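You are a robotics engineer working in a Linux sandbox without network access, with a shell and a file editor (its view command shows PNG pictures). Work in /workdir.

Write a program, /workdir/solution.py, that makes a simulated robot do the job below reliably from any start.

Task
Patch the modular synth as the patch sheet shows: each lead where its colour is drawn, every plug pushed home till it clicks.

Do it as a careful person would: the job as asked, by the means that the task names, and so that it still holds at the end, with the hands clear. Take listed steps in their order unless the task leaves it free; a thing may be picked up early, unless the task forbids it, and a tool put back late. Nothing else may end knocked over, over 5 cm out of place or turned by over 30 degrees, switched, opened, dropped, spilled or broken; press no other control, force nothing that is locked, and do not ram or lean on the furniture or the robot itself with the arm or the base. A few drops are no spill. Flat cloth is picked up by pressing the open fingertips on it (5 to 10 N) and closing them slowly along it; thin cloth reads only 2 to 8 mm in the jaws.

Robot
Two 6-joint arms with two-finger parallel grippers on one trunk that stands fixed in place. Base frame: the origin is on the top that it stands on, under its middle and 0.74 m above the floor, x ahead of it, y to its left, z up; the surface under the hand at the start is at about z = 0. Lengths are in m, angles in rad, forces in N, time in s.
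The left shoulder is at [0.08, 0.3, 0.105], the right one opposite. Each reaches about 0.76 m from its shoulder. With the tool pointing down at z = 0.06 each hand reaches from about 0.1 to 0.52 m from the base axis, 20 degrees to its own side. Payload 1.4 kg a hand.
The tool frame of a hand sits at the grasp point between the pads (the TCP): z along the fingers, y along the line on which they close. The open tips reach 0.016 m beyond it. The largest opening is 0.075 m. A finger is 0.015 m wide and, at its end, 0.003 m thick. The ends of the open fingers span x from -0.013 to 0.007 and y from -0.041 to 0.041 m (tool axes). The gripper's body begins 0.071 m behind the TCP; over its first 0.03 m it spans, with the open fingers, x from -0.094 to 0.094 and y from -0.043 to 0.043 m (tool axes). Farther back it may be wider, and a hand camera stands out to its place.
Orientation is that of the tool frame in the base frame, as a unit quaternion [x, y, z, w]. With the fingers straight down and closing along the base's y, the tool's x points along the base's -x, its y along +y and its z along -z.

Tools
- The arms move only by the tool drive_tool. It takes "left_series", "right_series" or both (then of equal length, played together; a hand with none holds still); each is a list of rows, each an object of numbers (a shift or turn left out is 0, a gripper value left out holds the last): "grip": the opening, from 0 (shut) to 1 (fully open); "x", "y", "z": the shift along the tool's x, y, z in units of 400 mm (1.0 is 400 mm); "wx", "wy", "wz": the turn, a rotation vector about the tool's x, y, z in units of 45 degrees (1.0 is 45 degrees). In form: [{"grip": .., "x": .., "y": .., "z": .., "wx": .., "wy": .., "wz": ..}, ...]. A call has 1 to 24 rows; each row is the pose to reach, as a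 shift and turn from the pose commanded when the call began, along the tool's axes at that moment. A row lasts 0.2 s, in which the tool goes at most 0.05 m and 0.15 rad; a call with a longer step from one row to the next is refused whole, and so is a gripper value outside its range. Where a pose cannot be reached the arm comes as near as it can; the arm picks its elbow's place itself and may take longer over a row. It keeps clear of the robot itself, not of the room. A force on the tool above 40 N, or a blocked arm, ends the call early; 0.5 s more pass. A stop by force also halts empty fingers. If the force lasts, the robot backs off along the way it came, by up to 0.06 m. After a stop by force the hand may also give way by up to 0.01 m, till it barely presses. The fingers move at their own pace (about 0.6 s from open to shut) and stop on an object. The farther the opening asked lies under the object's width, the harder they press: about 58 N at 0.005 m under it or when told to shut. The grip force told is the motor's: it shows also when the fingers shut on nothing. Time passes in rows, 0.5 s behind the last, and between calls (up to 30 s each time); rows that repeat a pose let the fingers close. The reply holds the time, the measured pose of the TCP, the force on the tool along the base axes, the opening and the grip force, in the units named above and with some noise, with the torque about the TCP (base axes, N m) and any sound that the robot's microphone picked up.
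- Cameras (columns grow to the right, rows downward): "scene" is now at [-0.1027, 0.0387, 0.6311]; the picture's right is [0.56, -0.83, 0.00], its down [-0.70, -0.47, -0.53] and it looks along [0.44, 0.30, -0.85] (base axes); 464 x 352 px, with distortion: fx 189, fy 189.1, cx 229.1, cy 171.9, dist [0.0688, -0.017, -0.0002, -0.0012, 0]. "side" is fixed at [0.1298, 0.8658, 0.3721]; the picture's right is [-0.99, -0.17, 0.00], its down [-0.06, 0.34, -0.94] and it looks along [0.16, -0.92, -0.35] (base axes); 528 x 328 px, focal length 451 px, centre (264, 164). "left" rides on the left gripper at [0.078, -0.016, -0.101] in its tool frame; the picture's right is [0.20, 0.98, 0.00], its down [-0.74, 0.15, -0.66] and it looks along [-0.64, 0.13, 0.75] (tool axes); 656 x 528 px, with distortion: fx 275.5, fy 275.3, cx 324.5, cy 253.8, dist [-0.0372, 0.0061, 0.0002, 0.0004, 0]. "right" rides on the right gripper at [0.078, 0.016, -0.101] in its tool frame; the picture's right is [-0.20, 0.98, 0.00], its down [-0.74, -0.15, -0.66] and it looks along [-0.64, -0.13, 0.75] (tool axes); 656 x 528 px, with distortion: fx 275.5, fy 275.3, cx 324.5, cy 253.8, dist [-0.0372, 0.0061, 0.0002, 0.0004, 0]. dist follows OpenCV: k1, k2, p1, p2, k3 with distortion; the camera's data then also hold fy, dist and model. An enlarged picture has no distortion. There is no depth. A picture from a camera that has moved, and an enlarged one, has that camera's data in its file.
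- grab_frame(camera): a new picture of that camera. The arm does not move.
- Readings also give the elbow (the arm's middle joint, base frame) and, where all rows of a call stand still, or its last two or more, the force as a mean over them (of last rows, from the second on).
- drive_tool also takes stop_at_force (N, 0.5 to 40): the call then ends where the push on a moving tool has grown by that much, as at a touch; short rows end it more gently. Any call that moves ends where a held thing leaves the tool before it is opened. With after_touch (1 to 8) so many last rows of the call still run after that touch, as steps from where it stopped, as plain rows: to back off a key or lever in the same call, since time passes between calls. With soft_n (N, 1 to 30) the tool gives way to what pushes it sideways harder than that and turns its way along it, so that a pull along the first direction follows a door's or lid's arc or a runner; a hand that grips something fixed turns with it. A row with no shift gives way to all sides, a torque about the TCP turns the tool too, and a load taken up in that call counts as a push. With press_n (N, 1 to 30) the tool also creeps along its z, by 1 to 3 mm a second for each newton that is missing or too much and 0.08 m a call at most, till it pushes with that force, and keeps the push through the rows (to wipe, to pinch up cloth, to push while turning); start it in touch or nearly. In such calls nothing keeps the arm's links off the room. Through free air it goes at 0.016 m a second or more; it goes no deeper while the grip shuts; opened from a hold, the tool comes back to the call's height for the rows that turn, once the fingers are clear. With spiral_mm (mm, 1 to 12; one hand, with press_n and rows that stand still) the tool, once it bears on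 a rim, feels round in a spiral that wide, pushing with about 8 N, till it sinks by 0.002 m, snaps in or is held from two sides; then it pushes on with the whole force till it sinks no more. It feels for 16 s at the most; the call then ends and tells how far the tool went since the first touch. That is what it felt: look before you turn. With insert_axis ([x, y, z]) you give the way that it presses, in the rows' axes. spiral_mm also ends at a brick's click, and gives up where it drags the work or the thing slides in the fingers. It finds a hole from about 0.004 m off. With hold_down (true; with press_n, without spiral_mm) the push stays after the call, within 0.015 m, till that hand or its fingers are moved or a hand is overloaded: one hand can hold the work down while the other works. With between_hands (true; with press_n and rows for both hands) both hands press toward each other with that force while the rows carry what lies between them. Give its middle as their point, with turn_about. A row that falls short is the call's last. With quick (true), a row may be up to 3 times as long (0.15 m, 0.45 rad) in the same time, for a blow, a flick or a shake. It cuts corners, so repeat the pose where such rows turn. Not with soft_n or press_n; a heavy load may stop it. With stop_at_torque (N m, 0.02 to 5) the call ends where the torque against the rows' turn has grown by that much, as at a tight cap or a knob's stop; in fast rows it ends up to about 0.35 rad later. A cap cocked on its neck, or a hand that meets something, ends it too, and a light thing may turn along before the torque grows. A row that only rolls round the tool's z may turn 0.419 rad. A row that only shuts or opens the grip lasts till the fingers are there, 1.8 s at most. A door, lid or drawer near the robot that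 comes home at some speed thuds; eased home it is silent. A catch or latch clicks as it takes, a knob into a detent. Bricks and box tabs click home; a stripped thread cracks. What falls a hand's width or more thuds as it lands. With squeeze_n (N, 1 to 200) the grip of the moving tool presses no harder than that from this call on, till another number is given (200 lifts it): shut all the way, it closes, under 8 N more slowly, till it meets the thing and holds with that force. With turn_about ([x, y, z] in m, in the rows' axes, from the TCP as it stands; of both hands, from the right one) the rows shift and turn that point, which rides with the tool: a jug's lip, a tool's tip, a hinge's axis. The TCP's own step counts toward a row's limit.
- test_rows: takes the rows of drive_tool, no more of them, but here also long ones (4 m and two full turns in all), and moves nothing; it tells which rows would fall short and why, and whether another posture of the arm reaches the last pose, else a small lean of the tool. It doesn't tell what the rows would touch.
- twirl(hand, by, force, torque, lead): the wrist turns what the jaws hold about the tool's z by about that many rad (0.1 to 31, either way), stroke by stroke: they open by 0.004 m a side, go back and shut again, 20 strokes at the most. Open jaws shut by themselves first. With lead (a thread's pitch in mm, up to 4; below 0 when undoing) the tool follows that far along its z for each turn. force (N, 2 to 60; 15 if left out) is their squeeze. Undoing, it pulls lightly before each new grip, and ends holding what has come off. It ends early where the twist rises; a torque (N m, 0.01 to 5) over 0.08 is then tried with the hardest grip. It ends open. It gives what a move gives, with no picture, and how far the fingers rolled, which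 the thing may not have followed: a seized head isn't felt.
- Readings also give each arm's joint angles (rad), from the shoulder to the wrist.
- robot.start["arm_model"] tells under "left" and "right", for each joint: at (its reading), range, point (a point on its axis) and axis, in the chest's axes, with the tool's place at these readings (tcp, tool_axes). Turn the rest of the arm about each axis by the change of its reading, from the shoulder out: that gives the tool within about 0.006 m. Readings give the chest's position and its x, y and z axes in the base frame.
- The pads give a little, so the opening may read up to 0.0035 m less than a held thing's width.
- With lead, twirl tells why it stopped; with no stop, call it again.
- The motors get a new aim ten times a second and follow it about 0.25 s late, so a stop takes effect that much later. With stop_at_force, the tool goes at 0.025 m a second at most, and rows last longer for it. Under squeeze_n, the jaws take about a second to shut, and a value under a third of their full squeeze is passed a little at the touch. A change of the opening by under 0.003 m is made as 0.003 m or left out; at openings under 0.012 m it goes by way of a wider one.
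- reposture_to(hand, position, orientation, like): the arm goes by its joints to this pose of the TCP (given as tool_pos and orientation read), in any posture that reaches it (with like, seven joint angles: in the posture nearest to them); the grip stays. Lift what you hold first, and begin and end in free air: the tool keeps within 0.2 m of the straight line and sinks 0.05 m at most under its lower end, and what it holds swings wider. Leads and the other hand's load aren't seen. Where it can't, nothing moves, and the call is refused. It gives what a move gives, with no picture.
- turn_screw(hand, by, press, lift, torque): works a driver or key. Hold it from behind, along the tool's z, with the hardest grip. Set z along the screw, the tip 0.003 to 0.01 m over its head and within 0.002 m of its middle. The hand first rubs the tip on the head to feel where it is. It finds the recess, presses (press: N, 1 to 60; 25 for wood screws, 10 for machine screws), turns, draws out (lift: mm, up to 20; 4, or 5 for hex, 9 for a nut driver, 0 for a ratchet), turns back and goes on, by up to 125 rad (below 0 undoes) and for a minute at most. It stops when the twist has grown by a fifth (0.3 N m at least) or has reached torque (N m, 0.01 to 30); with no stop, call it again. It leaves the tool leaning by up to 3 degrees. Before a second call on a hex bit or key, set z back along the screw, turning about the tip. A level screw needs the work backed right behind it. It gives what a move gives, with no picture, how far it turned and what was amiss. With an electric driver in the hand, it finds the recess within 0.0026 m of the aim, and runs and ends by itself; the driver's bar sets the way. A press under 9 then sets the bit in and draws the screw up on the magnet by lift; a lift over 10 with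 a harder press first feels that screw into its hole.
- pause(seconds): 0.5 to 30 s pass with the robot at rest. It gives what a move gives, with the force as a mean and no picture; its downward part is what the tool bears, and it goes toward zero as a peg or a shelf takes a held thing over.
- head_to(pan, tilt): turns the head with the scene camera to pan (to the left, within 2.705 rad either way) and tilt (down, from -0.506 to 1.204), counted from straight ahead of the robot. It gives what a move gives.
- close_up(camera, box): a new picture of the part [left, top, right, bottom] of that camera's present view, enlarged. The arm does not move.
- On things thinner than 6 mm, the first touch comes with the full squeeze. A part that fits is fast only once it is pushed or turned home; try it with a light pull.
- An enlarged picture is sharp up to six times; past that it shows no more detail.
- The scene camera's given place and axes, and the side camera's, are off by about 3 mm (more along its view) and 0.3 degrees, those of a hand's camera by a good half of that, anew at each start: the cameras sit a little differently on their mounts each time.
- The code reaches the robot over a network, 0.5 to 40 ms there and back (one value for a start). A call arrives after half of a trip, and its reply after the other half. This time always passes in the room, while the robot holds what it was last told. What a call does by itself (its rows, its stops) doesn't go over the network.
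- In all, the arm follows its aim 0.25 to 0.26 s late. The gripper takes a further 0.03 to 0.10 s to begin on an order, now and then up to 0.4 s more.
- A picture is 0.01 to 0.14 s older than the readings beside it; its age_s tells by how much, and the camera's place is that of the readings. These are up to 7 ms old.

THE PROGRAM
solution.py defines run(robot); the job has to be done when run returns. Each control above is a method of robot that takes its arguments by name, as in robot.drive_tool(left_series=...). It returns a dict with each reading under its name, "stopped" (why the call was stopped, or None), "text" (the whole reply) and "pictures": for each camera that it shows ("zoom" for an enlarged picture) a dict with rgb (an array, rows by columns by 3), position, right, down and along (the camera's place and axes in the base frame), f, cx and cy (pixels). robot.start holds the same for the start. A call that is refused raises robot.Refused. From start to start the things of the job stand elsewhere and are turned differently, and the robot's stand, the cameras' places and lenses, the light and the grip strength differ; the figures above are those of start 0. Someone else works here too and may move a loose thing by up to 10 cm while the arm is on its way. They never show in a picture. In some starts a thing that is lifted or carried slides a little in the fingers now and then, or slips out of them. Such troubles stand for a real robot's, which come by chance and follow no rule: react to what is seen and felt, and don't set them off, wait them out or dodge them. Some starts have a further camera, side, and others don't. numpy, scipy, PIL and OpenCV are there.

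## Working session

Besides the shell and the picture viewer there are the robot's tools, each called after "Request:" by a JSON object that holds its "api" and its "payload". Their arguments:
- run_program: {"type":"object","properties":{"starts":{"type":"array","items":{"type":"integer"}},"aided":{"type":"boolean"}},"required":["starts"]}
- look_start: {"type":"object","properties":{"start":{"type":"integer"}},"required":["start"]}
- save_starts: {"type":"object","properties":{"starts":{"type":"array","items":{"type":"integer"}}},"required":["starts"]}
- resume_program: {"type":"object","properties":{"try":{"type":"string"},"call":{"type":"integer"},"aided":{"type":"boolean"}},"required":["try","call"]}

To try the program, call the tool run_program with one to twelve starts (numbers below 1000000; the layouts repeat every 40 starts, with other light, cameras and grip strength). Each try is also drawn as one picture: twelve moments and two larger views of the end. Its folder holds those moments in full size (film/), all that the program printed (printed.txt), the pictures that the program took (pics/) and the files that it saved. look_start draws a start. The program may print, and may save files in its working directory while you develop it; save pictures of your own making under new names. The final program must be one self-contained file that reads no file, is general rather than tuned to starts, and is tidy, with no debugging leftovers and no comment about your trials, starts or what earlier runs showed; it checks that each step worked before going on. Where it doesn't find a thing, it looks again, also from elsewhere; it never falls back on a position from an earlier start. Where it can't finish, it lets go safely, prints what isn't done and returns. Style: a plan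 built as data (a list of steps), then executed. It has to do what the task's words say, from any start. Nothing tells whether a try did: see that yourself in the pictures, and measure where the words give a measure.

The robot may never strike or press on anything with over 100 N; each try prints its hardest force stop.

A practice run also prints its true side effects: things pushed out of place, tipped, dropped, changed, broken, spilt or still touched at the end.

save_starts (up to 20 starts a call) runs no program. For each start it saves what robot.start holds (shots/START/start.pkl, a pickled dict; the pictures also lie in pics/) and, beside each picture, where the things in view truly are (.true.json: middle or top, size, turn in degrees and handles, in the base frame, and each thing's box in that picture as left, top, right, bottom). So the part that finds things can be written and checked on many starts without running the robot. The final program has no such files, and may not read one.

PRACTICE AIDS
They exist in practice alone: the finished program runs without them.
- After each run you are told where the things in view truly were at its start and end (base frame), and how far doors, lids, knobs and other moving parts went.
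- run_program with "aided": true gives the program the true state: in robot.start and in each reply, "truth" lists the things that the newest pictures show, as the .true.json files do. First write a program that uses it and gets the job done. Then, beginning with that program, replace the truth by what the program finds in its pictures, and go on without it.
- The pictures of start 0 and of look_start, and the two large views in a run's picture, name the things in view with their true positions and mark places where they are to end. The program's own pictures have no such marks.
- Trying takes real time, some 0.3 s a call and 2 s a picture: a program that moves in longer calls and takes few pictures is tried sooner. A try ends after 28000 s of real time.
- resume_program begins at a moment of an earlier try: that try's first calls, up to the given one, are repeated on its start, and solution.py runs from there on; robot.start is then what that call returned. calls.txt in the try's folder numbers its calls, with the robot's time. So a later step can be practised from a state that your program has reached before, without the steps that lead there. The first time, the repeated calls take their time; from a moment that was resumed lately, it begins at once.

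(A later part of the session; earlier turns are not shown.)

```bash
cd /workdir; wc -l src/*.py solution.py; ls runs | tail -20; cat src/f_job.py
```

```text
   170 src/a_base.py
   151 src/b_panel.py
   108 src/c_plug.py
    90 src/d_table.py
   244 src/e_arm.py
   598 src/f_job.py
    74 src/z_debug.py
  1435 solution.py
  2870 total
027_start2
027_start4
027_start5
028_start0
029_start10
029_start41
029_start44
029_start45
029_start7
029_start8
030_start27
030_start31
030_start37
030_start42
030_start47
030_start48
030_start49
030_start51
030_start65
030_start81
# ---------------------------------------------------------------- the job

CLUTTER = 0.015
PLUG_WIDTH, PIN_WIDTH = (0.008, 0.0118), (0.0008, 0.0045)
PICK_OPENING = 0.022
# The angles between plug and fingers at which a plug may be picked up, each with its cost.
SKEWS = {-55: 0, -60: 0.05, -65: 0.1, -51: 0.15, 80: 0.05, 90: 0.1, 70: 0.1, 100: 0.3, 108: 0.5,
         118: 1.1, 128: 1.1, -105: 1.1, -118: 1.1}
# Beyond this skew the right hand can't take the plug, which is then only moved to a freer place.
HANDY_SKEWS = (-70, 110)
LEANS = (0, -12, 12, -24, 24)
PIN_HOLD, BODY_HOLD = UP * (FINGERTIP + 0.003), UP * (FINGERTIP + 0.010)
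HANGING_LENGTH = 0.355

# `loops` names the other leads that will hang from the panel by the time this lead's second plug is picked up.
Step = namedtuple("Step", "colour jack loops")
Way = namedtuple("Way", "cost skew lean offset")


def meetings(anchor):
    """The plug's poses where it changes hands: above the hanging loops and within its lead's reach."""
    aside = 0 if anchor is None else np.clip(anchor[1] - 0.29, 0, 0.045)
    return (plug_at([0.29, 0.07 + aside, 0.19], heading(-118 + 180 * aside)),
            plug_at([0.295, 0.065 + aside, 0.195], heading(-76 + 200 * aside)))


def holding(plug, side, skew):
    """The left tool's pose that holds this plug from `side`, the plug at `skew` degrees to the fingers.

    With a skew below 0 the plug points away from the hand's camera, with one above 0 toward it.
    """
    ahead, a = plug[:3, 2], np.radians(skew)
    side = unit(side - ahead * (side @ ahead)) * np.sign(skew)
    R = axes(ahead * np.cos(a) - side * np.sin(a), ahead * np.sin(a) + side * np.cos(a))
    return pose(R, apply(plug, UP * (-0.018 if skew < 0 else -0.014)), GRASP)


def leaning(plug, degrees):
    """Upward, turned about the plug's axis."""
    return rot(plug[:3, 2] * np.radians(degrees)) @ UP


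def on_pin(plug, gap=0.0):
    """The right tool's pose that holds this plug by its pin, or waits `gap` before that."""
    ahead = plug[:3, 2]
    return pose(axes(-ahead, np.cross(ahead, leaning(plug, 45))), apply(plug, UP * gap), PIN_HOLD)


def from_behind(plug, gap=0.0):
    """The left tool's pose that holds this plug along its fingers, or waits `gap` beside and behind that.

    The camera is rolled out to the right, since below the fingers it would catch in the hanging cable.
    """
    side = leaning(plug, -55)
    return pose(axes(plug[:3, 2], -side), apply(plug, UP * -0.6 * gap) + side * gap, BODY_HOLD)


def resting(arm):
    outward = heading(35 if arm.side > 0 else 15)
    return pose(axes(0.7 * outward - 0.7 * UP, -UP), [0.3, 0.45, 0.2] if arm.side > 0 else [0.3, -0.24, 0.2])


class Job:
    def __init__(self, robot):
        self.robot, self.reply = robot, robot.start
        self.left, self.right = Arm(self, "left"), Arm(self, "right")
        self.scene = Picture(robot.start["pictures"]["scene"])
        self.cast = self.scene.table_colour()
        self.panel = None
        self.table = None
        self.patch = {}
        self.plugged = {}
        self.heard = ""
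        self.holder = None
        self.held = None
        self.skew = None
        self.misreading = {"left": np.zeros(3), "right": np.zeros(3)}

    def note(self, *args, **more): pass  #D
    def trace(self, *args): pass  #D
    def snap(self, *args): pass  #D
    def call(self, control, **arguments):
        try:
            self.reply = getattr(self.robot, control)(**arguments)
        except self.robot.Refused as refusal:
            raise Setback(f"{control} was refused: {refusal}") from refusal
        return self.reply

    def close_up(self, camera, view, point, radius):
        """An enlarged picture of what lies within `radius` of the point in this view of the camera."""
        half = view.size / 2 * min(1.0, 2 * radius / MM * view.scale(point) / view.size[0])
        centre = np.clip(view.project(point), half, view.size - half)
        box = np.round(np.r_[centre - half, centre + half]).astype(int).tolist()
        return self.robot.close_up(camera=camera, box=box)["pictures"]["zoom"]

    def scene_view(self, point, radius):
        return Picture(self.close_up("scene", self.scene, np.array(point), radius), self.cast)

    # ---- what is where

    def seated(self, jack):
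        """The pose of a plug that is home in this jack."""
        return plug_at(apply(self.panel, on_panel(JACKS[jack])), -self.panel[:3, 2])

    def anchor(self, colour):
        """Where this lead's cable leaves a plug that is already home, if one is."""
        ends = [apply(self.seated(jack), PLUG_TAIL) for jack, c in self.plugged.items() if c == colour]
        return ends[0] if ends else None

    def under_loop(self, colour, places):
        """How likely these places on the table are to lie under this lead once it is patched, from 0 to 1."""
        u, v, h = apply(inv(self.panel), places).T
        left, right = sorted(JACKS[jack][0] * MM for jack in self.patch[colour])
        beside, beyond = np.maximum(left - u, u - right), (h - v) * np.sqrt(0.5) - 0.18
        return np.clip(1 - np.maximum(beside, beyond) / 0.05, 0, 1)

    def off_synth(self, place):
        """The level direction that leads from the synth's foot to this place, and the distance."""
        u, v, h = apply(inv(self.panel), place)
        gap = np.array([u, (v - h) * np.sqrt(0.5)])
        gap -= np.clip(gap, [-0.152, -0.046], [0.152, 0.085]) + [0, 1e-4]
        return unit(self.panel[:3, 0] * gap[0] + np.cross(UP, self.panel[:3, 0]) * gap[1]), norm(gap)

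    def raised(self, M, height):
        """The pose M lifted off the table; next to the synth it backs away as it rises."""
        away, distance = self.off_synth(M[:3, 3])
        return shifted(M, UP * height + away * max(0, height - 0.02) * np.clip((0.11 - distance) / 0.04, 0, 1))

    def clearance(self, arm, M, opening, over_table=True):
        """How far the hand at M keeps from the table, its arm's foot, the synth with knobs and plugs, and the sheet."""
        fingers, body = arm.hull(opening)
        balls = np.vstack([fingers, body])
        points, radii = apply(M, balls[:, :3]), balls[:, 3]
        height = points[:, 2] - radii
        foot = norm(points - np.minimum(points * UP, 0.1) - arm.pivots[0] * [1, 1, 0], axis=1) - radii - 0.05
        room = [height[len(fingers):].min() - CLUTTER, height.min() if over_table else 1, foot.min()]
        if self.panel is not None:
            u, v, h = apply(inv(self.panel), points).T
            back = (v - h) * np.sqrt(0.5)
            outside = np.c_[abs(u) - 0.152, np.max([h - 0.004, -0.046 - back, points[:, 2] - 0.128], 0)]
            synth = norm(np.maximum(outside, 0), axis=1) + np.minimum(outside.max(1), 0)
            sheet = 0.08 + 0.3 * points[:, 2] - back
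            posts = [(uv, 0.008, 0.010) for uv in KNOBS]
            posts += [(JACKS[jack], z, 0.007) for jack in self.plugged for z in (0.008, 0.02, 0.032, 0.045)]
            gaps = [norm(np.c_[u, v, h] - on_panel(uv, z), axis=1) - r for uv, z, r in posts]
            room.append((np.min([synth, sheet] + gaps, 0) - radii).min())
        return min(room)

    def withdraw(self, arm):
        """Take an empty hand to its rest. Where a lead holds it back, turn the camera down and rise out of it."""
        for roll in (0, -60, 60):
            with suppress(Setback):
                if apart(arm.pose(), resting(arm))[0] > 0.04:
                    arm.travel(resting(arm))
                return
            with suppress(Setback):
                now = arm.pose()
                level = axes(now[:3, 2] * [1, 1, 0] + 0.01 * heading(0), -UP) @ rot(UP * np.radians(roll))
                arm.travel(pose(level, np.r_[now[:2, 3], max(now[2, 3], 0.17)]))
                arm.shift(UP * (0.34 - arm.pose()[2, 3]))
        raise Setback(f"the {arm.name} hand doesn't come free")

    def find_synth(self):
        last = [] if self.panel is None else [self.panel[:2, 3]]
        for x, y in last + [(0.45, 0.16), (0.42, -0.05), (0.42, 0.35)]:
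            picture = self.scene_view([x + 0.015, y, 0.12], 0.3)
            M, score = search_panel(picture, facing_robot([x, y, PANEL_HEIGHT], PANEL_SLOPE), 170,
                                    range(-18, 19, 3), (0.93, 1, 1.07))
            self.note("synth", round(score, 2), M[:3, 3])  #D
            if score > 0.37:
                M = fit_panel(picture, M)[0]
                ray = M[:3, 3] - picture.position
                place = picture.position + ray * (PANEL_HEIGHT - picture.position[2]) / ray[2]
                yaw = np.arctan2(M[0, 0], -M[1, 0])
                self.panel = pose(rot(UP * yaw) @ facing_robot(place, PANEL_SLOPE)[:3, :3], place)
                self.note("panel at", place, np.degrees(yaw).round(1), picture=picture)  #D
                return picture
        raise Setback("the synth isn't in sight")

    def survey(self):
        """With both hands out of the way, find the synth, see which plugs are still in it and map the table."""
        self.withdraw(self.right)
        self.withdraw(self.left)
        picture = self.find_synth()
        for jack, colour in list(self.plugged.items()):
            body = picture.project(apply(self.seated(jack), BODY[None] * [0.6, 0.6, 1]))
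            if sample(picture.tint(colour), body).mean() < 0.08:
                self.note("UNSEATED", jack)  #D
                del self.plugged[jack]
        self.map_table([self.scene_view([x, y, 0], 0.23) for x, y in ((0.3, 0), (0.3, 0.33), (0.16, 0.13))])

    def map_table(self, pictures):
        self.table = TableMap(pictures, self.panel, [self.seated(jack) for jack in self.plugged])

    def begin(self):
        self.left.shift([-0.04, 0, 0.03])
        for arm in (self.right, self.left):
            arm.travel(resting(arm), span=1)
        for pan, tilt in ((0.12, 0.9), (0.3, 0.75), (-0.05, 0.8)):
            self.call("head_to", pan=pan, tilt=tilt)
            self.scene = Picture(self.robot.grab_frame(camera="scene")["pictures"]["scene"])
            with suppress(Setback):
                self.survey()
                for radius in (0.3, 0.38):
                    self.patch = read_sheet(self.scene_view(self.panel[:3, 3] + [0.1, 0, 0.13], radius), self.panel)
                    if self.patch:
                        return
        raise Setback("the synth or its patch sheet can't be made out")

    def watch(self, arm, colour, guess, reach):
        """The pose of the plug that should be near `guess`, as this arm's camera and readings have it."""
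        for radius in (0.03 + 0.7 * reach, 0.04 + 1.4 * reach):
            picture = arm.close_view(apply(guess, PLUG_MIDDLE), radius)
            depth = 0.004 + 0.3 * reach
            if arm is self.left:
                spotted, match = spot_plug(picture, colour, guess, reach)
                plug, share = fit_plug(picture, colour, spotted, 0.12, depth)
            else:
                spotted, match = spot_plug(picture, colour, guess, reach, 0.007)
                pivots = range(-42, 43, 7) if reach > 0.02 else (-5, 0, 5)
                plug, share = fit_front(picture, colour, spotted, self.left.pose()[:3, 1], pivots, depth)
            self.note("watch", arm.name, round(match, 2), round(share, 2), (plug[:3, 3] - guess[:3, 3]) * 1000, np.degrees(np.cross(guess[:3, 2], plug[:3, 2])).round(), "in tool", (inv(arm.pose()) @ plug)[:3, 3] * 1000, picture=picture, plug=plug)  #D
            if match > 0.22 and share > 0.28:
                return plug
            reach *= 1.5
        raise Setback(f"the {arm.name} hand's camera doesn't show the {colour} plug where it should be")

    def holds(self, arm, widths):
        if not widths[0] < arm.opening() < widths[1]:
            raise Setback(f"the {arm.name} hand's opening reads {arm.opening() / MM:.1f} mm: it has no proper hold")

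    # ---- picking a plug up

    def grasps(self, plug):
        """The three cheapest ways to pick this plug up."""
        others = sum(self.table.layers.values())
        others *= 1 - filled(others.shape, self.table.shadow(apply(plug, np.vstack([BODY, TAPER]) * [1.15, 1.15, 1])))
        others += 2 * cv2.erode(others, np.ones((6, 6)))
        across = np.cross(UP, plug[:3, 2])
        crowding = {}
        for offset in (0, -0.003, 0.003):
            spots = [apply(plug, UP * z) + across * (offset + side * (PICK_OPENING / 2 + d))
                     for side in (-1, 1) for d in (-0.001, 0.002, 0.005) for z in np.arange(-26, -5, 2) * MM]
            crowding[offset] = 2 * sample(others, self.table.shadow(np.array([spots]))).mean() + 30 * abs(offset)
        offset = min(crowding, key=crowding.get)
        ways = []
        for skew, lean in product(SKEWS, LEANS):
            M = holding(plug, leaning(plug, lean), skew)
            room = min(self.clearance(self.left, self.raised(M, z), PICK_OPENING, False) for z in (0, 0.02, 0.06))
            if room > 0.005:
                q, margin = self.left.reach(self.raised(M, -0.005))
                margin = min(margin, self.left.solve(self.raised(M, 0.06), q)[1])
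                cost = (crowding[offset] + SKEWS[skew] + (lean / 35) ** 2
                        + 60 * max(0, 0.02 - room) + 4 * max(0, 0.25 - margin))
                if margin > 0.08 and cost < 2.3:
                    ways.append((Way(cost, skew, lean, offset), q))
        return list(islice((way for way, q in sorted(ways, key=lambda way: way[0]) if self.left.may_take(q)), 3))

    def find_plugs(self, colour):
        """The loose plugs of this colour with their ways; if the head sees none, as the left hand sees them."""
        loose = 2 - list(self.plugged.values()).count(colour)
        self.survey()
        for lookout in (None, [0.28, 0.33, 0.15], [0.28, 0.1, 0.13], [0.2, 0.12, 0.15]):
            if lookout:
                self.left.travel(pose(axes(-UP, -heading(0)), lookout))
                self.map_table([self.left.view()])
            plugs = [(plug, self.grasps(plug)) for plug in self.table.plugs(colour)[:loose]]
            self.note("plugs", colour, self.table.scores[0], [(p[:2, 3], np.degrees(np.arctan2(p[1, 2], p[0, 2])).round(), np.round(w[:1], 3)) for p, w in plugs], table=[p for p, _ in plugs])  #D
            if plugs:
                return plugs
        raise Setback(f"no loose {colour} plug is in sight")

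    def rake(self, step, plug):
        """Drag a plug that can't be gripped toward open table with the shut fingertips."""
        left, middle = self.left, apply(plug, PLUG_MIDDLE)
        away, distance = self.off_synth(middle)
< truncated lines 307-344 >
...plug, self.skew = plugs.pop(k)[0], way.skew

        def above(height):
            M = holding(plug, leaning(plug, way.lean), way.skew)
            return self.raised(shifted(M, np.cross(UP, plug[:3, 2]) * way.offset), height)

        left.grip(PICK_OPENING)
        left.travel(above(0.06), span=1)
        plug = self.watch(left, colour, plug, 0.025)
        for _ in range(3):
            left.move(above(0.018))
            plug = self.watch(left, colour, plug, 0.008)
            if norm((apply(left.pose(), GRASP) - apply(above(0), GRASP))[:2]) < 0.006:
                break
        left.touch(above(-0.002), 0.007)
        left.grip(0)
        self.held = inv(left.pose()) @ plug
        self.held[1, 3] = 0
        self.holds(left, PLUG_WIDTH)
        self.holder = left
        left.move(self.raised(left.pose(), 0.06))
        self.holds(left, PLUG_WIDTH)
        if not HANDY_SKEWS[0] < way.skew < HANDY_SKEWS[1]:
            raise Setback("the plug lay awkwardly and goes to a freer place first")
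        stays_handy = any(ways and ways[0].cost + sum(self.under_loop(c, other[:3, 3]) for c in step.loops) < 0.8
                          for other, ways in plugs)
        if self.anchor(colour) is None and not stays_handy:
            self.draw_out(step)

    def free_spot(self, step, anchor):
        """The clearest place on the table that the left hand reaches, and this lead from the anchor."""
        cells = np.moveaxis(np.mgrid[140:220:5, 200:560:5], 0, -1).reshape(-1, 2)
        places = self.table.place(cells)
        merit = np.minimum(self.table.room(step.colour)[tuple(cells.T)], 0.05) - 0.1 * abs(places[:, 1] - anchor[1])
        merit -= 0.05 * sum(self.under_loop(colour, places) for colour in step.loops)
        merit -= np.maximum(0, norm(places - anchor, axis=1) + 0.06 - LEAD_REACH)
        merit -= np.maximum(0, norm(places - meetings(None)[1][:3, 3], axis=1) - LEAD_REACH)
        merit -= 0.7 * np.maximum(0, places[:, 0] - (self.panel[0, 3] - 0.19))
        merit -= np.maximum(0, 0.2 - norm((places - self.left.pivots[0])[:, :2], axis=1))
        return places[merit.argmax()]

    def draw_out(self, step):
        """Lift the whole lead by the held plug, so that its other plug comes down on a free spot."""
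        spot = self.free_spot(step, apply(self.seated(step.jack), PLUG_TAIL))
        plugs = [plug_at(spot + heading(turn) * 0.08 + UP * HANGING_LENGTH, heading(turn)) for turn in range(0, 360, 20)]
        now = self.left.joints()

        def merit(M):
            q, margin = self.left.reach(M)
            return 20 * min(margin, 0.2) - norm(q - now)

        self.note("draw out", spot)  #D
        self.left.travel(max((holding(plug, leaning(plug, lean), self.skew)
                              for plug in plugs for lean in (-80, -50, 50, 80)), key=merit))
        self.snap()  #D

    # ---- changing hands

    def take(self, arm, colour, plug, aim, gap, widths):
        """Steer the open hand by its camera to aim(plug), by way of aim(plug, gap), and shut it on the plug."""
        expected, opening, deeper = plug[:3, 3], arm.opening(), np.eye(4)
        plug = self.watch(arm, colour, shifted(plug, self.misreading[arm.name]), 0.035)
        for _ in range(3):
            for away in (gap, 0, 0, 0):
                arm.move(aim(plug, away) @ deeper, step=0.01)
                plug = self.watch(arm, colour, plug, 0.008)
                if (abs((inv(arm.pose()) @ aim(plug) @ deeper)[:3, 3]) < [0.0025, 0.0035, 0.0025]).all():
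                    break
            self.misreading[arm.name] = plug[:3, 3] - expected
            held = inv(arm.pose()) @ plug
            if widths[0] < arm.grip(0) < widths[1]:
                self.holder, self.held = arm, held
                return
            deeper[2, 3] += 0.002 if arm.opening() < widths[0] else -0.002
            arm.grip(opening)
        raise Setback(f"the {arm.name} hand gets no proper hold of the plug")

    def hand_over(self, step):
        left, right, anchor = self.left, self.right, self.anchor(step.colour)
        meeting = meetings(anchor)[0]
        left.travel(holding(meeting, leaning(meeting, 45), min(self.skew, 92)), anchor)
        self.holds(left, PLUG_WIDTH)
        plug = left.pose() @ plug_at(self.held[:3, 3], rot([0, np.radians(self.skew), 0]) @ UP)
        right.grip(0.018)
        right.travel(on_pin(shifted(plug, self.misreading["right"]), 0.05), span=1)
        self.take(right, step.colour, plug, on_pin, 0.02, PIN_WIDTH)
        left.grip(0.03)
        left.shift(left.pose()[:3, 2] * -0.05 + UP * 0.015)

    def take_back(self, step):
        left, right, meeting = self.left, self.right, meetings(self.anchor(step.colour))[1]
        right.move(shifted(on_pin(meeting), self.misreading["right"]), step=0.02)
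        self.holds(right, PIN_WIDTH)
        plug = shifted(right.pose() @ self.held, -self.misreading["right"])
        left.travel(from_behind(shifted(meeting, self.misreading["left"]), 0.045), span=0.1)
        self.take(left, step.colour, plug, from_behind, 0.015, PLUG_WIDTH)
        self.held = plug_at(self.held[:3, 3] * [1, 0, 1], self.held[:3, 2] * [1, 0, 1])
        self.snap()  #D
        right.grip(0.018)
        right.shift(plug[:3, 2] * 0.03)
        right.travel(resting(right), span=0.1)
        self.holds(left, PLUG_WIDTH)

    # ---- pushing a plug home

    def sight_jack(self, step, panel, reach=20):
        """From the left camera: the panel's pose, and the pin's tip in its frame, counted from the jack."""
        picture = self.left.view()
        panel, score = search_panel(picture, panel, reach, (-6, -3, 0, 3, 6), (0.92, 1, 1.08))
        panel, share = fit_panel(picture, panel)
        self.note("panel", round(score, 2), round(share, 2), panel[:3, 3], panel[:3, 2])  #D
        if score < 0.31 or share < 0.07:
            self.note("lost", picture=picture, panel=panel)  #D
            raise Setback("the left hand's camera doesn't make out the panel")
        tool = self.left.pose()
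        guesses = tool @ self.held, spot_plug(picture, step.colour, tool @ self.held, 0.006)[0]
        plug, share = max((fit_plug(picture, step.colour, guess, 0.004, 0.0002, 0.005) for guess in guesses),
                          key=lambda fit: fit[1])
        if share > 0.72 and abs((inv(tool) @ plug)[1, 3]) < 0.003:
            self.held = inv(tool) @ plug
        tip = apply(inv(panel) @ tool @ self.held, PLUG_TIP) - on_panel(JACKS[step.jack])
        self.note("in hand", round(share, 2), self.held[:3, 3] * 1000, self.held[:3, 2], "tip", tip * 1000, picture=picture, plug=tool @ self.held, panel=panel)  #D
        return panel, tip

    def facing_jack(self, jack, panel, roll, tip):
        """The left tool's pose that has the held plug square to the panel, its tip at `tip` from the jack."""
        square = axes(-panel[:3, 2], -panel[:3, 1]) @ rot(UP * np.radians(roll))
        return pose(square @ axes(self.held[:3, 2], heading(0)).T, apply(panel, on_panel(JACKS[jack]) + tip),
                    apply(self.held, PLUG_TIP))

    def best_roll(self, jack):
        """The camera as far out to the right as the wrist and the plugs next to this jack allow."""
        def merit(roll):
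            far, home = [self.facing_jack(jack, self.panel, roll, UP * height) for height in (0.055, -0.014)]
            return (-roll / 45 + 300 * min(self.clearance(self.left, home, 0.012), 0.003)
                    + 10 * min(self.left.reach(far)[1], self.left.reach(home)[1], 0.2))
        return max((-50, -40, -30, -20), key=merit)

    def probe(self, step, panel, target):
        """Touch the jack with the pin and, if it seems to slip in, go on a little. Tells whether it has entered."""
        self.left.touch(target, 0.004)
        panel, tip = self.sight_jack(step, panel)
        if norm(tip[:2]) > 0.0025 or (tip[2] > -0.002 and self.left.load() > 11):
            return tip, False
        self.left.touch(shifted(self.left.pose(), panel[:3, 2] * -0.009), 0.004)
        deeper = self.sight_jack(step, panel)[1]
        return deeper, norm(deeper[:2]) < 0.0027 and deeper[2] < min(tip[2] - 0.0015, -0.003)

    def push_home(self, step):
        left, roll, drift = self.left, self.best_roll(step.jack), np.zeros(3)
        self.note("roll", roll)  #D
        left.travel(self.facing_jack(step.jack, self.panel, roll, UP * 0.055), self.anchor(step.colour))
        self.holds(left, PLUG_WIDTH)
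        panel, tip = self.sight_jack(step, self.panel, 44)
        for _ in range(10):
            for _ in range(4):
                left.move(self.facing_jack(step.jack, panel, roll, UP * (0.022 if tip[2] > 0.035 else 0.008)), 0.01)
                panel, tip = self.sight_jack(step, panel)
                if 0.004 < tip[2] < 0.012 and norm(tip[:2]) < 0.003:
                    break
            self.holds(left, PLUG_WIDTH)
            self.heard = ""
            tip, entered = self.probe(step, panel, self.facing_jack(step.jack, panel, roll, UP * -0.007 - drift))
            for force in (22, 34, 40):
                if entered and "snap" not in self.heard:
                    left.push(self.held[:3, 2], force)
                    self.note("push", force, self.reply["stopped"] and self.reply["stopped"][:17], self.reply["left_ft_force"], self.heard)  #D
                    panel, tip = self.sight_jack(step, panel, 30)
                    entered = norm(tip[:2]) < 0.004 and -0.02 < tip[2] < -0.003
            if "snap" in self.heard and tip[2] < -0.006:
                self.plugged[step.jack], self.holder = step.colour, None
                left.grip(0.017)
                left.shift(panel[:3, 2] * 0.05 + UP * 0.01)
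                left.shift(UP * 0.04)
                return
            if abs(tip[2]) < 0.003:
                # The tip stands on the panel, which tells how far from the camera it really is.
                ray = unit(apply(self.held, PLUG_TIP) - left.mount)
                self.held = shifted(self.held, ray * 0.7 * tip[2] / ray[2])
                drift = np.clip(drift + 0.45 * tip * [1, 1, 0], -0.005, 0.005)
            left.touch(shifted(left.pose(), panel[:3, 2] * min(0.012 - 3 * min(tip[2], 0), 0.045)), 0.01)
            if tip[2] < -0.018:
                raise Setback("the plug has slid in the fingers")
            tip = UP * 0.012
        raise Setback("the plug didn't click")

    # ---- when a step doesn't work

    def lay_down(self, arm, step):
        """Set the held plug down on a free spot, level, side-on to the robot and with its tail toward its lead."""
        anchor = self.anchor(step.colour)
        origin = self.table.middle(step.colour) if anchor is None else anchor
        spot = self.free_spot(step, origin)

        def merit(M):
            ahead = M[:3, :3] @ self.held[:3, 2]
            margin = min(arm.reach(shifted(M, UP * z))[1] for z in (0, 0.06))
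            return (5 * min(margin, 0.2) + 40 * min(self.clearance(arm, M, 0.03, False), 0.025)
                    - abs(ahead[2]) - 0.4 * ahead[0] ** 2 + 0.3 * ahead @ unit(spot - origin))

        M = max((pose(axes(heading(turn) * slant - UP, -heading(turn)), spot + UP * 0.008, apply(self.held, PLUG_MIDDLE))
                 for turn in range(0, 360, 20) for slant in (-0.6, 0, 0.7)), key=merit)
        lowest = apply(M @ self.held, [PLUG_TIP, PLUG_TAIL])[:, 2].min()
        M = shifted(M, UP * max(0, 0.008 - lowest))
        self.note("lay down", spot, M[:3, 2], M[:3, :3] @ self.held[:3, 2])  #D
        arm.travel(shifted(M, UP * 0.06), anchor)
        arm.touch(M, 0.015)

    def let_go(self, step):
        """Take the free hand away, then lay down what the other one holds."""
        holder, self.holder = self.holder, None
        for arm in sorted((self.right, self.left), key=lambda arm: arm is holder):
            if apart(arm.pose(), resting(arm))[0] < 0.04:
                continue
            with suppress(Setback):
                if arm is holder and arm.opening() > PIN_WIDTH[0]:
                    arm.shift(arm.pose()[:3, 2] * -0.03)
                    self.lay_down(arm, step)
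            with suppress(Setback):
                arm.grip(0.026)
                arm.shift(arm.pose()[:3, 2] * -0.045 + UP * 0.02)
            with suppress(Setback):
                self.withdraw(arm)

    def plug_in(self, step, attempt):
        self.note("STEP", step, attempt)  #D
        try:
            self.pick_up(step, attempt)
            self.hand_over(step)
            self.take_back(step)
            self.push_home(step)
        except Setback as setback:
            print(f"{step.colour} into {step.jack}: {setback}")
            self.note("SETBACK", step.colour, step.jack, setback)  #D
            self.snap()  #D
            self.let_go(step)


def make_plan(job):
    """The steps, lead by lead and the left jack first, in the order that buries the fewest plugs under loops.

    A jack right below another one is served before that one, whose cable would hang in its way.
    """
    colours = list(job.patch)
    places = {c: np.array([apply(M, PLUG_MIDDLE) for M in job.table.plugs(c)[:2]] or [job.table.middle(c)])
              for c in colours}
    covers = {(a, b): a != b and job.table.covers(a, b) for a in colours for b in colours}

    def steps(order):
        ends = [(colour, jack) for colour in order for jack in sorted(job.patch[colour], key=JACKS.get)]
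        ranked = []
        for _, jack in ends:
            column = [end for end in ends if abs(JACKS[end[1]][0] - JACKS[jack][0]) < 20]
            ranked += [end for end in sorted(column, key=lambda end: JACKS[end[1]][1])
                       if JACKS[end[1]][1] <= JACKS[jack][1] and end not in ranked]
        return [Step(colour, jack, order[:order.index(colour)]) for colour, jack in ranked]

    def cost(order):
        sequence = [step.colour for step in steps(order)]
        total = 0.4 * sum(i - sequence.index(colour) for i, colour in enumerate(sequence))
        for a, b in permutations(colours, 2):
            begun = sequence[:sequence.index(b)].count(a)
            total += (begun == 2) * 2 * job.under_loop(a, places[b]).mean()
            total += (begun > 0) * (0.5 * covers[b, a] + 3 * places[b][:, 0].mean())
        return total

    return steps(min(permutations(colours), key=cost))


def run(robot):
    job, plan = Job(robot), []
    try:
        job.begin()
        plan = make_plan(job)
        job.note("plan", [step.jack for step in plan])  #D
        for attempts in (range(4), range(4, 7), range(7, 9)):
            for step in plan:
                for attempt in attempts:
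                    if step.jack not in job.plugged:
                        job.plug_in(step, attempt)
            job.survey()
    except Setback as setback:
        print(f"Stopped: {setback}")
    missing = [f"{step.colour} into {step.jack}" for step in plan if step.jack not in job.plugged]
    print("All leads are patched." if plan and not missing else f"Not done: {', '.join(missing) or 'all leads'}")
```

```bash
cd /workdir; sed -n 300,348p src/f_job.py; cat src/e_arm.py
```

```text
        left.touch(shifted(behind(R, -0.002), away * 0.07), 0.01)
        self.snap()  #D
        left.touch(shifted(left.pose(), UP * 0.06), 0.015)

    def pick_up(self, step, attempt):
        left, colour = self.left, step.colour
        plugs = self.find_plugs(colour)
        choices = sorted((way.cost + 4 * (0.35 - plug[0, 3]) + 0.15 * rank, way, k)
                         for k, (plug, ways) in enumerate(plugs) for rank, way in enumerate(ways))
        if not choices:
            self.rake(step, plugs[0][0])
            raise Setback("the plug lay where it can't be gripped and has been raked out first")
        choices = [choice for choice in choices if choice[0] < choices[0][0] + 0.5]
        _, way, k = choices[attempt % len(choices)]
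        plug, self.skew = plugs.pop(k)[0], way.skew

        def above(height):
            M = holding(plug, leaning(plug, way.lean), way.skew)
            return self.raised(shifted(M, np.cross(UP, plug[:3, 2]) * way.offset), height)

        left.grip(PICK_OPENING)
        left.travel(above(0.06), span=1)
        plug = self.watch(left, colour, plug, 0.025)
        for _ in range(3):
            left.move(above(0.018))
            plug = self.watch(left, colour, plug, 0.008)
            if norm((apply(left.pose(), GRASP) - apply(above(0), GRASP))[:2]) < 0.006:
                break
        left.touch(above(-0.002), 0.007)
        left.grip(0)
        self.held = inv(left.pose()) @ plug
        self.held[1, 3] = 0
        self.holds(left, PLUG_WIDTH)
        self.holder = left
        left.move(self.raised(left.pose(), 0.06))
        self.holds(left, PLUG_WIDTH)
        if not HANDY_SKEWS[0] < way.skew < HANDY_SKEWS[1]:
            raise Setback("the plug lay awkwardly and goes to a freer place first")
        stays_handy = any(ways and ways[0].cost + sum(self.under_loop(c, other[:3, 3]) for c in step.loops) < 0.8
                          for other, ways in plugs)
        if self.anchor(colour) is None and not stays_handy:
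            self.draw_out(step)

    def free_spot(self, step, anchor):
        """The clearest place on the table that the left hand reaches, and this lead from the anchor."""
        cells = np.moveaxis(np.mgrid[140:220:5, 200:560:5], 0, -1).reshape(-1, 2)
        places = self.table.place(cells)
        merit = np.minimum(self.table.room(step.colour)[tuple(cells.T)], 0.05) - 0.1 * abs(places[:, 1] - anchor[1])
        merit -= 0.05 * sum(self.under_loop(colour, places) for colour in step.loops)
# ---------------------------------------------------------------- the arms

JOINTS = [0, 1, 3, 4, 5, 6]
FRICTION_LAG = np.array([8, 13, 18, 22, 14, 13]) * 1e-3
FULL_OPENING = 0.075
GRASP = np.array([0.002, 0, 0.012])
FINGERTIP = 0.0175
SILHOUETTE = np.array([(0, -8, 17), (0, 8, 17), (18, -29, -66), (18, 29, -66), (18, -30, -105), (18, 30, -105)]) * MM
LEAD_REACH = 0.29
SPARE = 0.07
STRIDE, TENSION = 0.045, 6.0
BOWS = sorted((np.array([a, b, c]) for a in (0, -0.15, -0.35, 0.15) for b in (0, -0.15, -0.35, 0.2)
               for c in (0, -0.3, 0.3)), key=norm)


class Setback(Exception):
    """A step didn't work; the text tells what was seen or felt."""


def as_rows(origin, poses):
    steps = [inv(origin) @ M for M in poses]
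    return [dict(zip(("x", "y", "z", "wx", "wy", "wz"), np.r_[M[:3, 3] / 0.4, rotvec(M[:3, :3]) / (np.pi / 4)].tolist()))
            for M in steps]


class Arm:
    """One arm with its camera. Its joints trail their aim by a lag that is learned and allowed for."""

    def __init__(self, job, name):
        self.job, self.name = job, name
        self.side = 1 if name == "left" else -1
        start = job.reply
        model, chest = start["arm_model"][name], np.array(start["chest position"])
        self.zero = np.array(model["at"])[JOINTS]
        self.limits = np.array(model["range"])[JOINTS].T
        self.pivots = np.array(model["point"])[JOINTS] + chest
        self.axes = np.array([unit(model["axis"][j]) for j in JOINTS])
        self.home = pose(Rotation.from_matrix(np.array(model["tool_axes"]).T).as_matrix(), model["tcp"] + chest)
        self.mount = np.array([0.0777, -0.016 * self.side, -0.1006])
        self.first_view = Picture(start["pictures"][name])
        self.first_pose = self.pose()
        self.camera_error = self.first_view.position - apply(self.first_pose, self.mount)
        self.cast = self.first_view.table_colour()
        self.lag = np.c_[np.zeros(6), FRICTION_LAG]
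        self.doubt = np.tile(np.diag([0.015, 0.005]) ** 2, (6, 1, 1))
        self.aim = self.joints()

    def pose(self):
        reply = self.job.reply
        return pose(Rotation.from_quat(reply[self.name + "_orientation"]).as_matrix(), reply[self.name + "_tool_pos"])

    def opening(self):
        return self.job.reply[self.name + "_gripper_width"]

    def load(self):
        return norm(self.job.reply[self.name + "_ft_force"])

    def joints(self):
        return self.solve(self.pose(), np.array(self.job.reply[self.name + "_joint angles"])[JOINTS])[0]

    def forward(self, q, with_axes=False):
        M, pivots, axes_ = np.eye(4), [], []
        for pivot, axis, angle in zip(self.pivots, self.axes, q - self.zero):
            pivots.append(apply(M, pivot))
            axes_.append(M[:3, :3] @ axis)
            M = M @ pose(rot(axis * angle), pivot, pivot)
        return (M @ self.home, np.array(pivots), np.array(axes_)) if with_axes else M @ self.home

    def solve(self, M, q):
        """Joint angles near q for the pose M, and how far they keep from their limits (below 0: out of reach)."""
        for _ in range(30):
            now, pivots, axes_ = self.forward(q, True)
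            error = np.r_[M[:3, 3] - now[:3, 3], 0.2 * rotvec(M[:3, :3] @ now[:3, :3].T)]
            if norm(error) < 2e-5:
                break
            J = np.r_[np.cross(axes_, now[:3, 3] - pivots).T, 0.2 * axes_.T]
            dq = J.T @ np.linalg.solve(J @ J.T + 1e-5 * np.eye(6), error)
            q = q + dq * min(1, 0.4 / abs(dq).max())
        q = np.r_[q[:5], (q[5] + np.pi) % (2 * np.pi) - np.pi]
        return q, min((q - self.limits[0]).min(), (self.limits[1] - q).min()) if norm(error) < 1e-3 else -1.0

    def reach(self, M):
        return max((self.solve(M, self.zero + change) for change in (0, np.array([0, -0.5, 0.7, -1.5, 0, 0]))),
                   key=lambda solution: solution[1])

    def nearest(self, M, q):
        """Joint angles well within their limits that keep the grasp point at its place in M and give up some turn."""
        def error(angles):
            now = self.forward(angles)
            return np.r_[(apply(M, GRASP) - apply(now, GRASP)) / MM, 30 * rotvec(M[:3, :3] @ now[:3, :3].T), 6 * (angles - q)]

        low, high = self.limits + [[SPARE], [-SPARE]]
        fit = least_squares(error, np.clip(q, low + 1e-4, high - 1e-4), bounds=(low, high), max_nfev=30)
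        if norm(fit.fun[:6]) > 12:
            raise Setback(f"a pose is out of the {self.name} arm's reach")
        return fit.x

    def may_take(self, q):
        """Whether the robot's own check, which knows its body, lets the arm go to these joint angles."""
        path = np.linspace(self.joints(), q, 9)[1:]
        rows = as_rows(self.forward(self.aim), [self.forward(q) for q in path])
        with suppress(self.job.robot.Refused):
            return f"{len(rows)} (row" not in self.job.robot.test_rows(**{self.name + "_series": rows})["text"]
        return False

    def drive(self, rows, **options):
        """After a stop, the robot takes the measured poses of both arms as their aims."""
        reply = self.job.call("drive_tool", **{self.name + "_series": rows}, **options)
        self.job.heard += "".join(line for line in reply["text"].splitlines() if line.startswith("heard"))
        if reply["stopped"]:
            for arm in (self.job.left, self.job.right):
                arm.aim = arm.joints()
                arm.doubt[:, 0, 0] += 0.005 ** 2
        return reply

    def push(self, direction, force):
        """Push this way, given in the tool's axes, till the force is reached."""
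        self.aim = self.solve(self.forward(self.aim) @ pose(np.eye(3), direction * 0.144), self.aim)[0]
        self.drive([dict(zip("xyz", (direction * 0.015 * (i + 1)).tolist())) for i in range(24)], stop_at_force=force)

    def stride(self, path):
        """Go through these joint angles; tells how far each joint's aim then leads it, from -1 to 1."""
        q = self.joints()
        lead = np.clip((self.aim - q - self.lag[:, 0]) / self.lag[:, 1], -1, 1)
        poses = [self.forward(self.aim)]
        for next_q in path:
            lead, q = np.clip(lead + 10 * (next_q - q) / self.lag[:, 1], -1, 1), next_q
            self.aim = q + self.lag[:, 0] + lead * self.lag[:, 1]
            A, B = poses[-1], self.forward(self.aim)
            distance, angle = apart(A, B)
            n = int(max(distance / 0.045, angle / 0.13)) + 1
            poses += [between(A, B, (i + 1) / n) for i in range(n)]
        poses += poses[-1:]
        for i in range(0, len(poses) - 1, 24):
            reply = self.drive(as_rows(poses[i], poses[i + 1:i + 25]))
            if reply["stopped"]:
                raise Setback(f"the {self.name} arm was stopped: {reply['stopped']}")
            if "out of reach" in reply["text"] and apart(self.pose(), poses[:i + 25][-1])[0] > 0.02:
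                self.aim = self.joints() + self.lag[:, 0] + lead * self.lag[:, 1]
                return 0 * lead
        return lead

    def follow(self, path, span=STRIDE):
        """Go through these joint angles `span` at a time, and step back where something holds the hand."""
        path = [self.joints(), *path]
        marks = np.array([apply(self.forward(q), [GRASP, self.mount]) for q in path])
        begun = 0
        for i in range(1, len(path)):
            if i + 1 < len(path) and norm(marks[i + 1] - marks[begun], axis=1).max() < span:
                continue
            before = self.load()
            lead = self.stride(path[begun + 1:i + 1])
            if self.load() > max(TENSION, before - 1) and norm(apply(self.pose(), GRASP) - marks[i, 0]) > 0.007:
                self.job.trace(self, path[i])  #D
                self.job.snap()  #D
                self.stride(path[max(begun - 1, 0):i][::-1])
                raise Setback(f"something holds the {self.name} hand back")
            begun = i
        self.job.trace(self, path[-1])  #D
        self.learn_lag(lead, norm(path[-1] - path[0]))

    def learn_lag(self, lead, travelled):
        """A Kalman step on each joint's offset and friction lag, from where the joint came to rest."""
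        self.doubt += np.diag([0.006, 0.003]) ** 2 * min(travelled + 0.1, 1)
        for j, seen in enumerate(self.aim - self.joints()):
            if abs(lead[j]) == 1:
                h = np.array([1, lead[j]])
                gain = self.doubt[j] @ h / (h @ self.doubt[j] @ h + 0.004 ** 2)
                self.lag[j] += gain * (seen - h @ self.lag[j])
                self.doubt[j] -= np.outer(gain, h @ self.doubt[j])
        self.lag[:, 1] = np.clip(self.lag[:, 1], 0.5 * FRICTION_LAG, 2 * FRICTION_LAG)

    def line(self, target, step):
        """Joint angles along the straight line to this pose."""
        now, path = self.pose(), [self.joints()]
        distance, angle = apart(now, target)
        n = int(max(distance / step, angle / 0.09)) + 1
        for i in range(n):
            M = between(now, target, (i + 1) / n)
            q, margin = self.solve(M, path[-1])
            path.append(q if margin > SPARE else self.nearest(M, path[-1]))
        return path[1:]

    def move(self, target, step=0.015):
        self.follow(self.line(target, step))

    def shift(self, by):
        self.move(shifted(self.pose(), by))

    def touch(self, target, step):
        """Go toward a pose that may lie a little inside something."""
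        path = self.line(target, step)
        self.stride(path)
        self.job.trace(self, path[-1])  #D

    def travel(self, target, anchor=None, span=STRIDE):
        """Go to this pose by the joints, bowing the way as far as it takes to keep clear and a lead slack."""
        first, (last, margin) = self.joints(), self.reach(target)
        if margin < 0:
            raise Setback(f"a pose is out of the {self.name} arm's reach")
        distance, angle = apart(self.pose(), target)
        n = int(max(distance / 0.03, angle / 0.1, abs(last - first).max() / 0.11)) + 2
        t = np.linspace(0, 1, n + 1)[:, None]
        routes = []
        for bow in BOWS:
            path = first + (last - first) * t + np.sin(np.pi * t) * np.r_[0, bow, 0, 0]
            path[1:] = np.clip(path[1:], self.limits[0] + SPARE, self.limits[1] - SPARE)
            poses = [self.forward(q) for q in path]
            room = np.array([min(self.job.clearance(self, M, self.opening()),
                                 1 if anchor is None else LEAD_REACH + 0.03 - norm(M[:3, 3] - anchor)) for M in poses])
            wanted = np.minimum(0.03, np.minimum(room[0] + 0.04 * t[:, 0], room[-1] + 0.04 * (1 - t[:, 0])) - 0.002)
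            routes.append(((room - wanted).min(), path))
            if routes[-1][0] >= 0:
                break
        self.job.note("route", self.name, len(routes), round(max(r[0] for r in routes), 3))  #D
        self.follow(max(routes, key=lambda route: route[0])[1][1:], span)

    def grip(self, opening):
        """Open or shut the fingers; tells where they came to rest."""
        self.drive([{"grip": opening / FULL_OPENING}] * 2)
        self.doubt[:, 0, 0] += 0.005 ** 2
        self.job.note("grip", self.name, opening, self.opening())  #D
        return self.opening()

    def view(self):
        picture = Picture(self.job.robot.grab_frame(camera=self.name)["pictures"][self.name], self.cast, self.camera_error)
        picture.leave_out(apply(self.pose(), SILHOUETTE))
        return picture

    def close_view(self, point, radius):
        point = apply(self.first_pose @ inv(self.pose()), point)
        return Picture(self.job.close_up(self.name, self.first_view, point, radius), self.cast, self.camera_error)

    def hull(self, opening):
        """Balls (x, y, z, radius) in the tool frame that cover the fingers, and balls for the rest of the hand."""
        half = opening / MM / 2
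        fingers = [(x, side * (half + y), z, r) for side in (-1, 1) for x, y, z, r in (
            (0, 1, 12, 5), (-22, 3, -4, 7), (-41, 6, -21, 9), (-60, 9, -38, 10), (0, 4, -14, 8), (2, 14, -44, 14))]
        body = [(x, y, z, 16) for x, z in ((-74, -60), (-78, -86), (-38, -60), (10, -62)) for y in (-32, 0, 32)]
        body += [(0, 0, z, 40) for z in (-110, -150, -190)]
        body += [(85, -16 * self.side, -105, 18), (55, -11 * self.side, -85, 10)]
        return np.array(fingers) * MM, np.array(body) * MM
```

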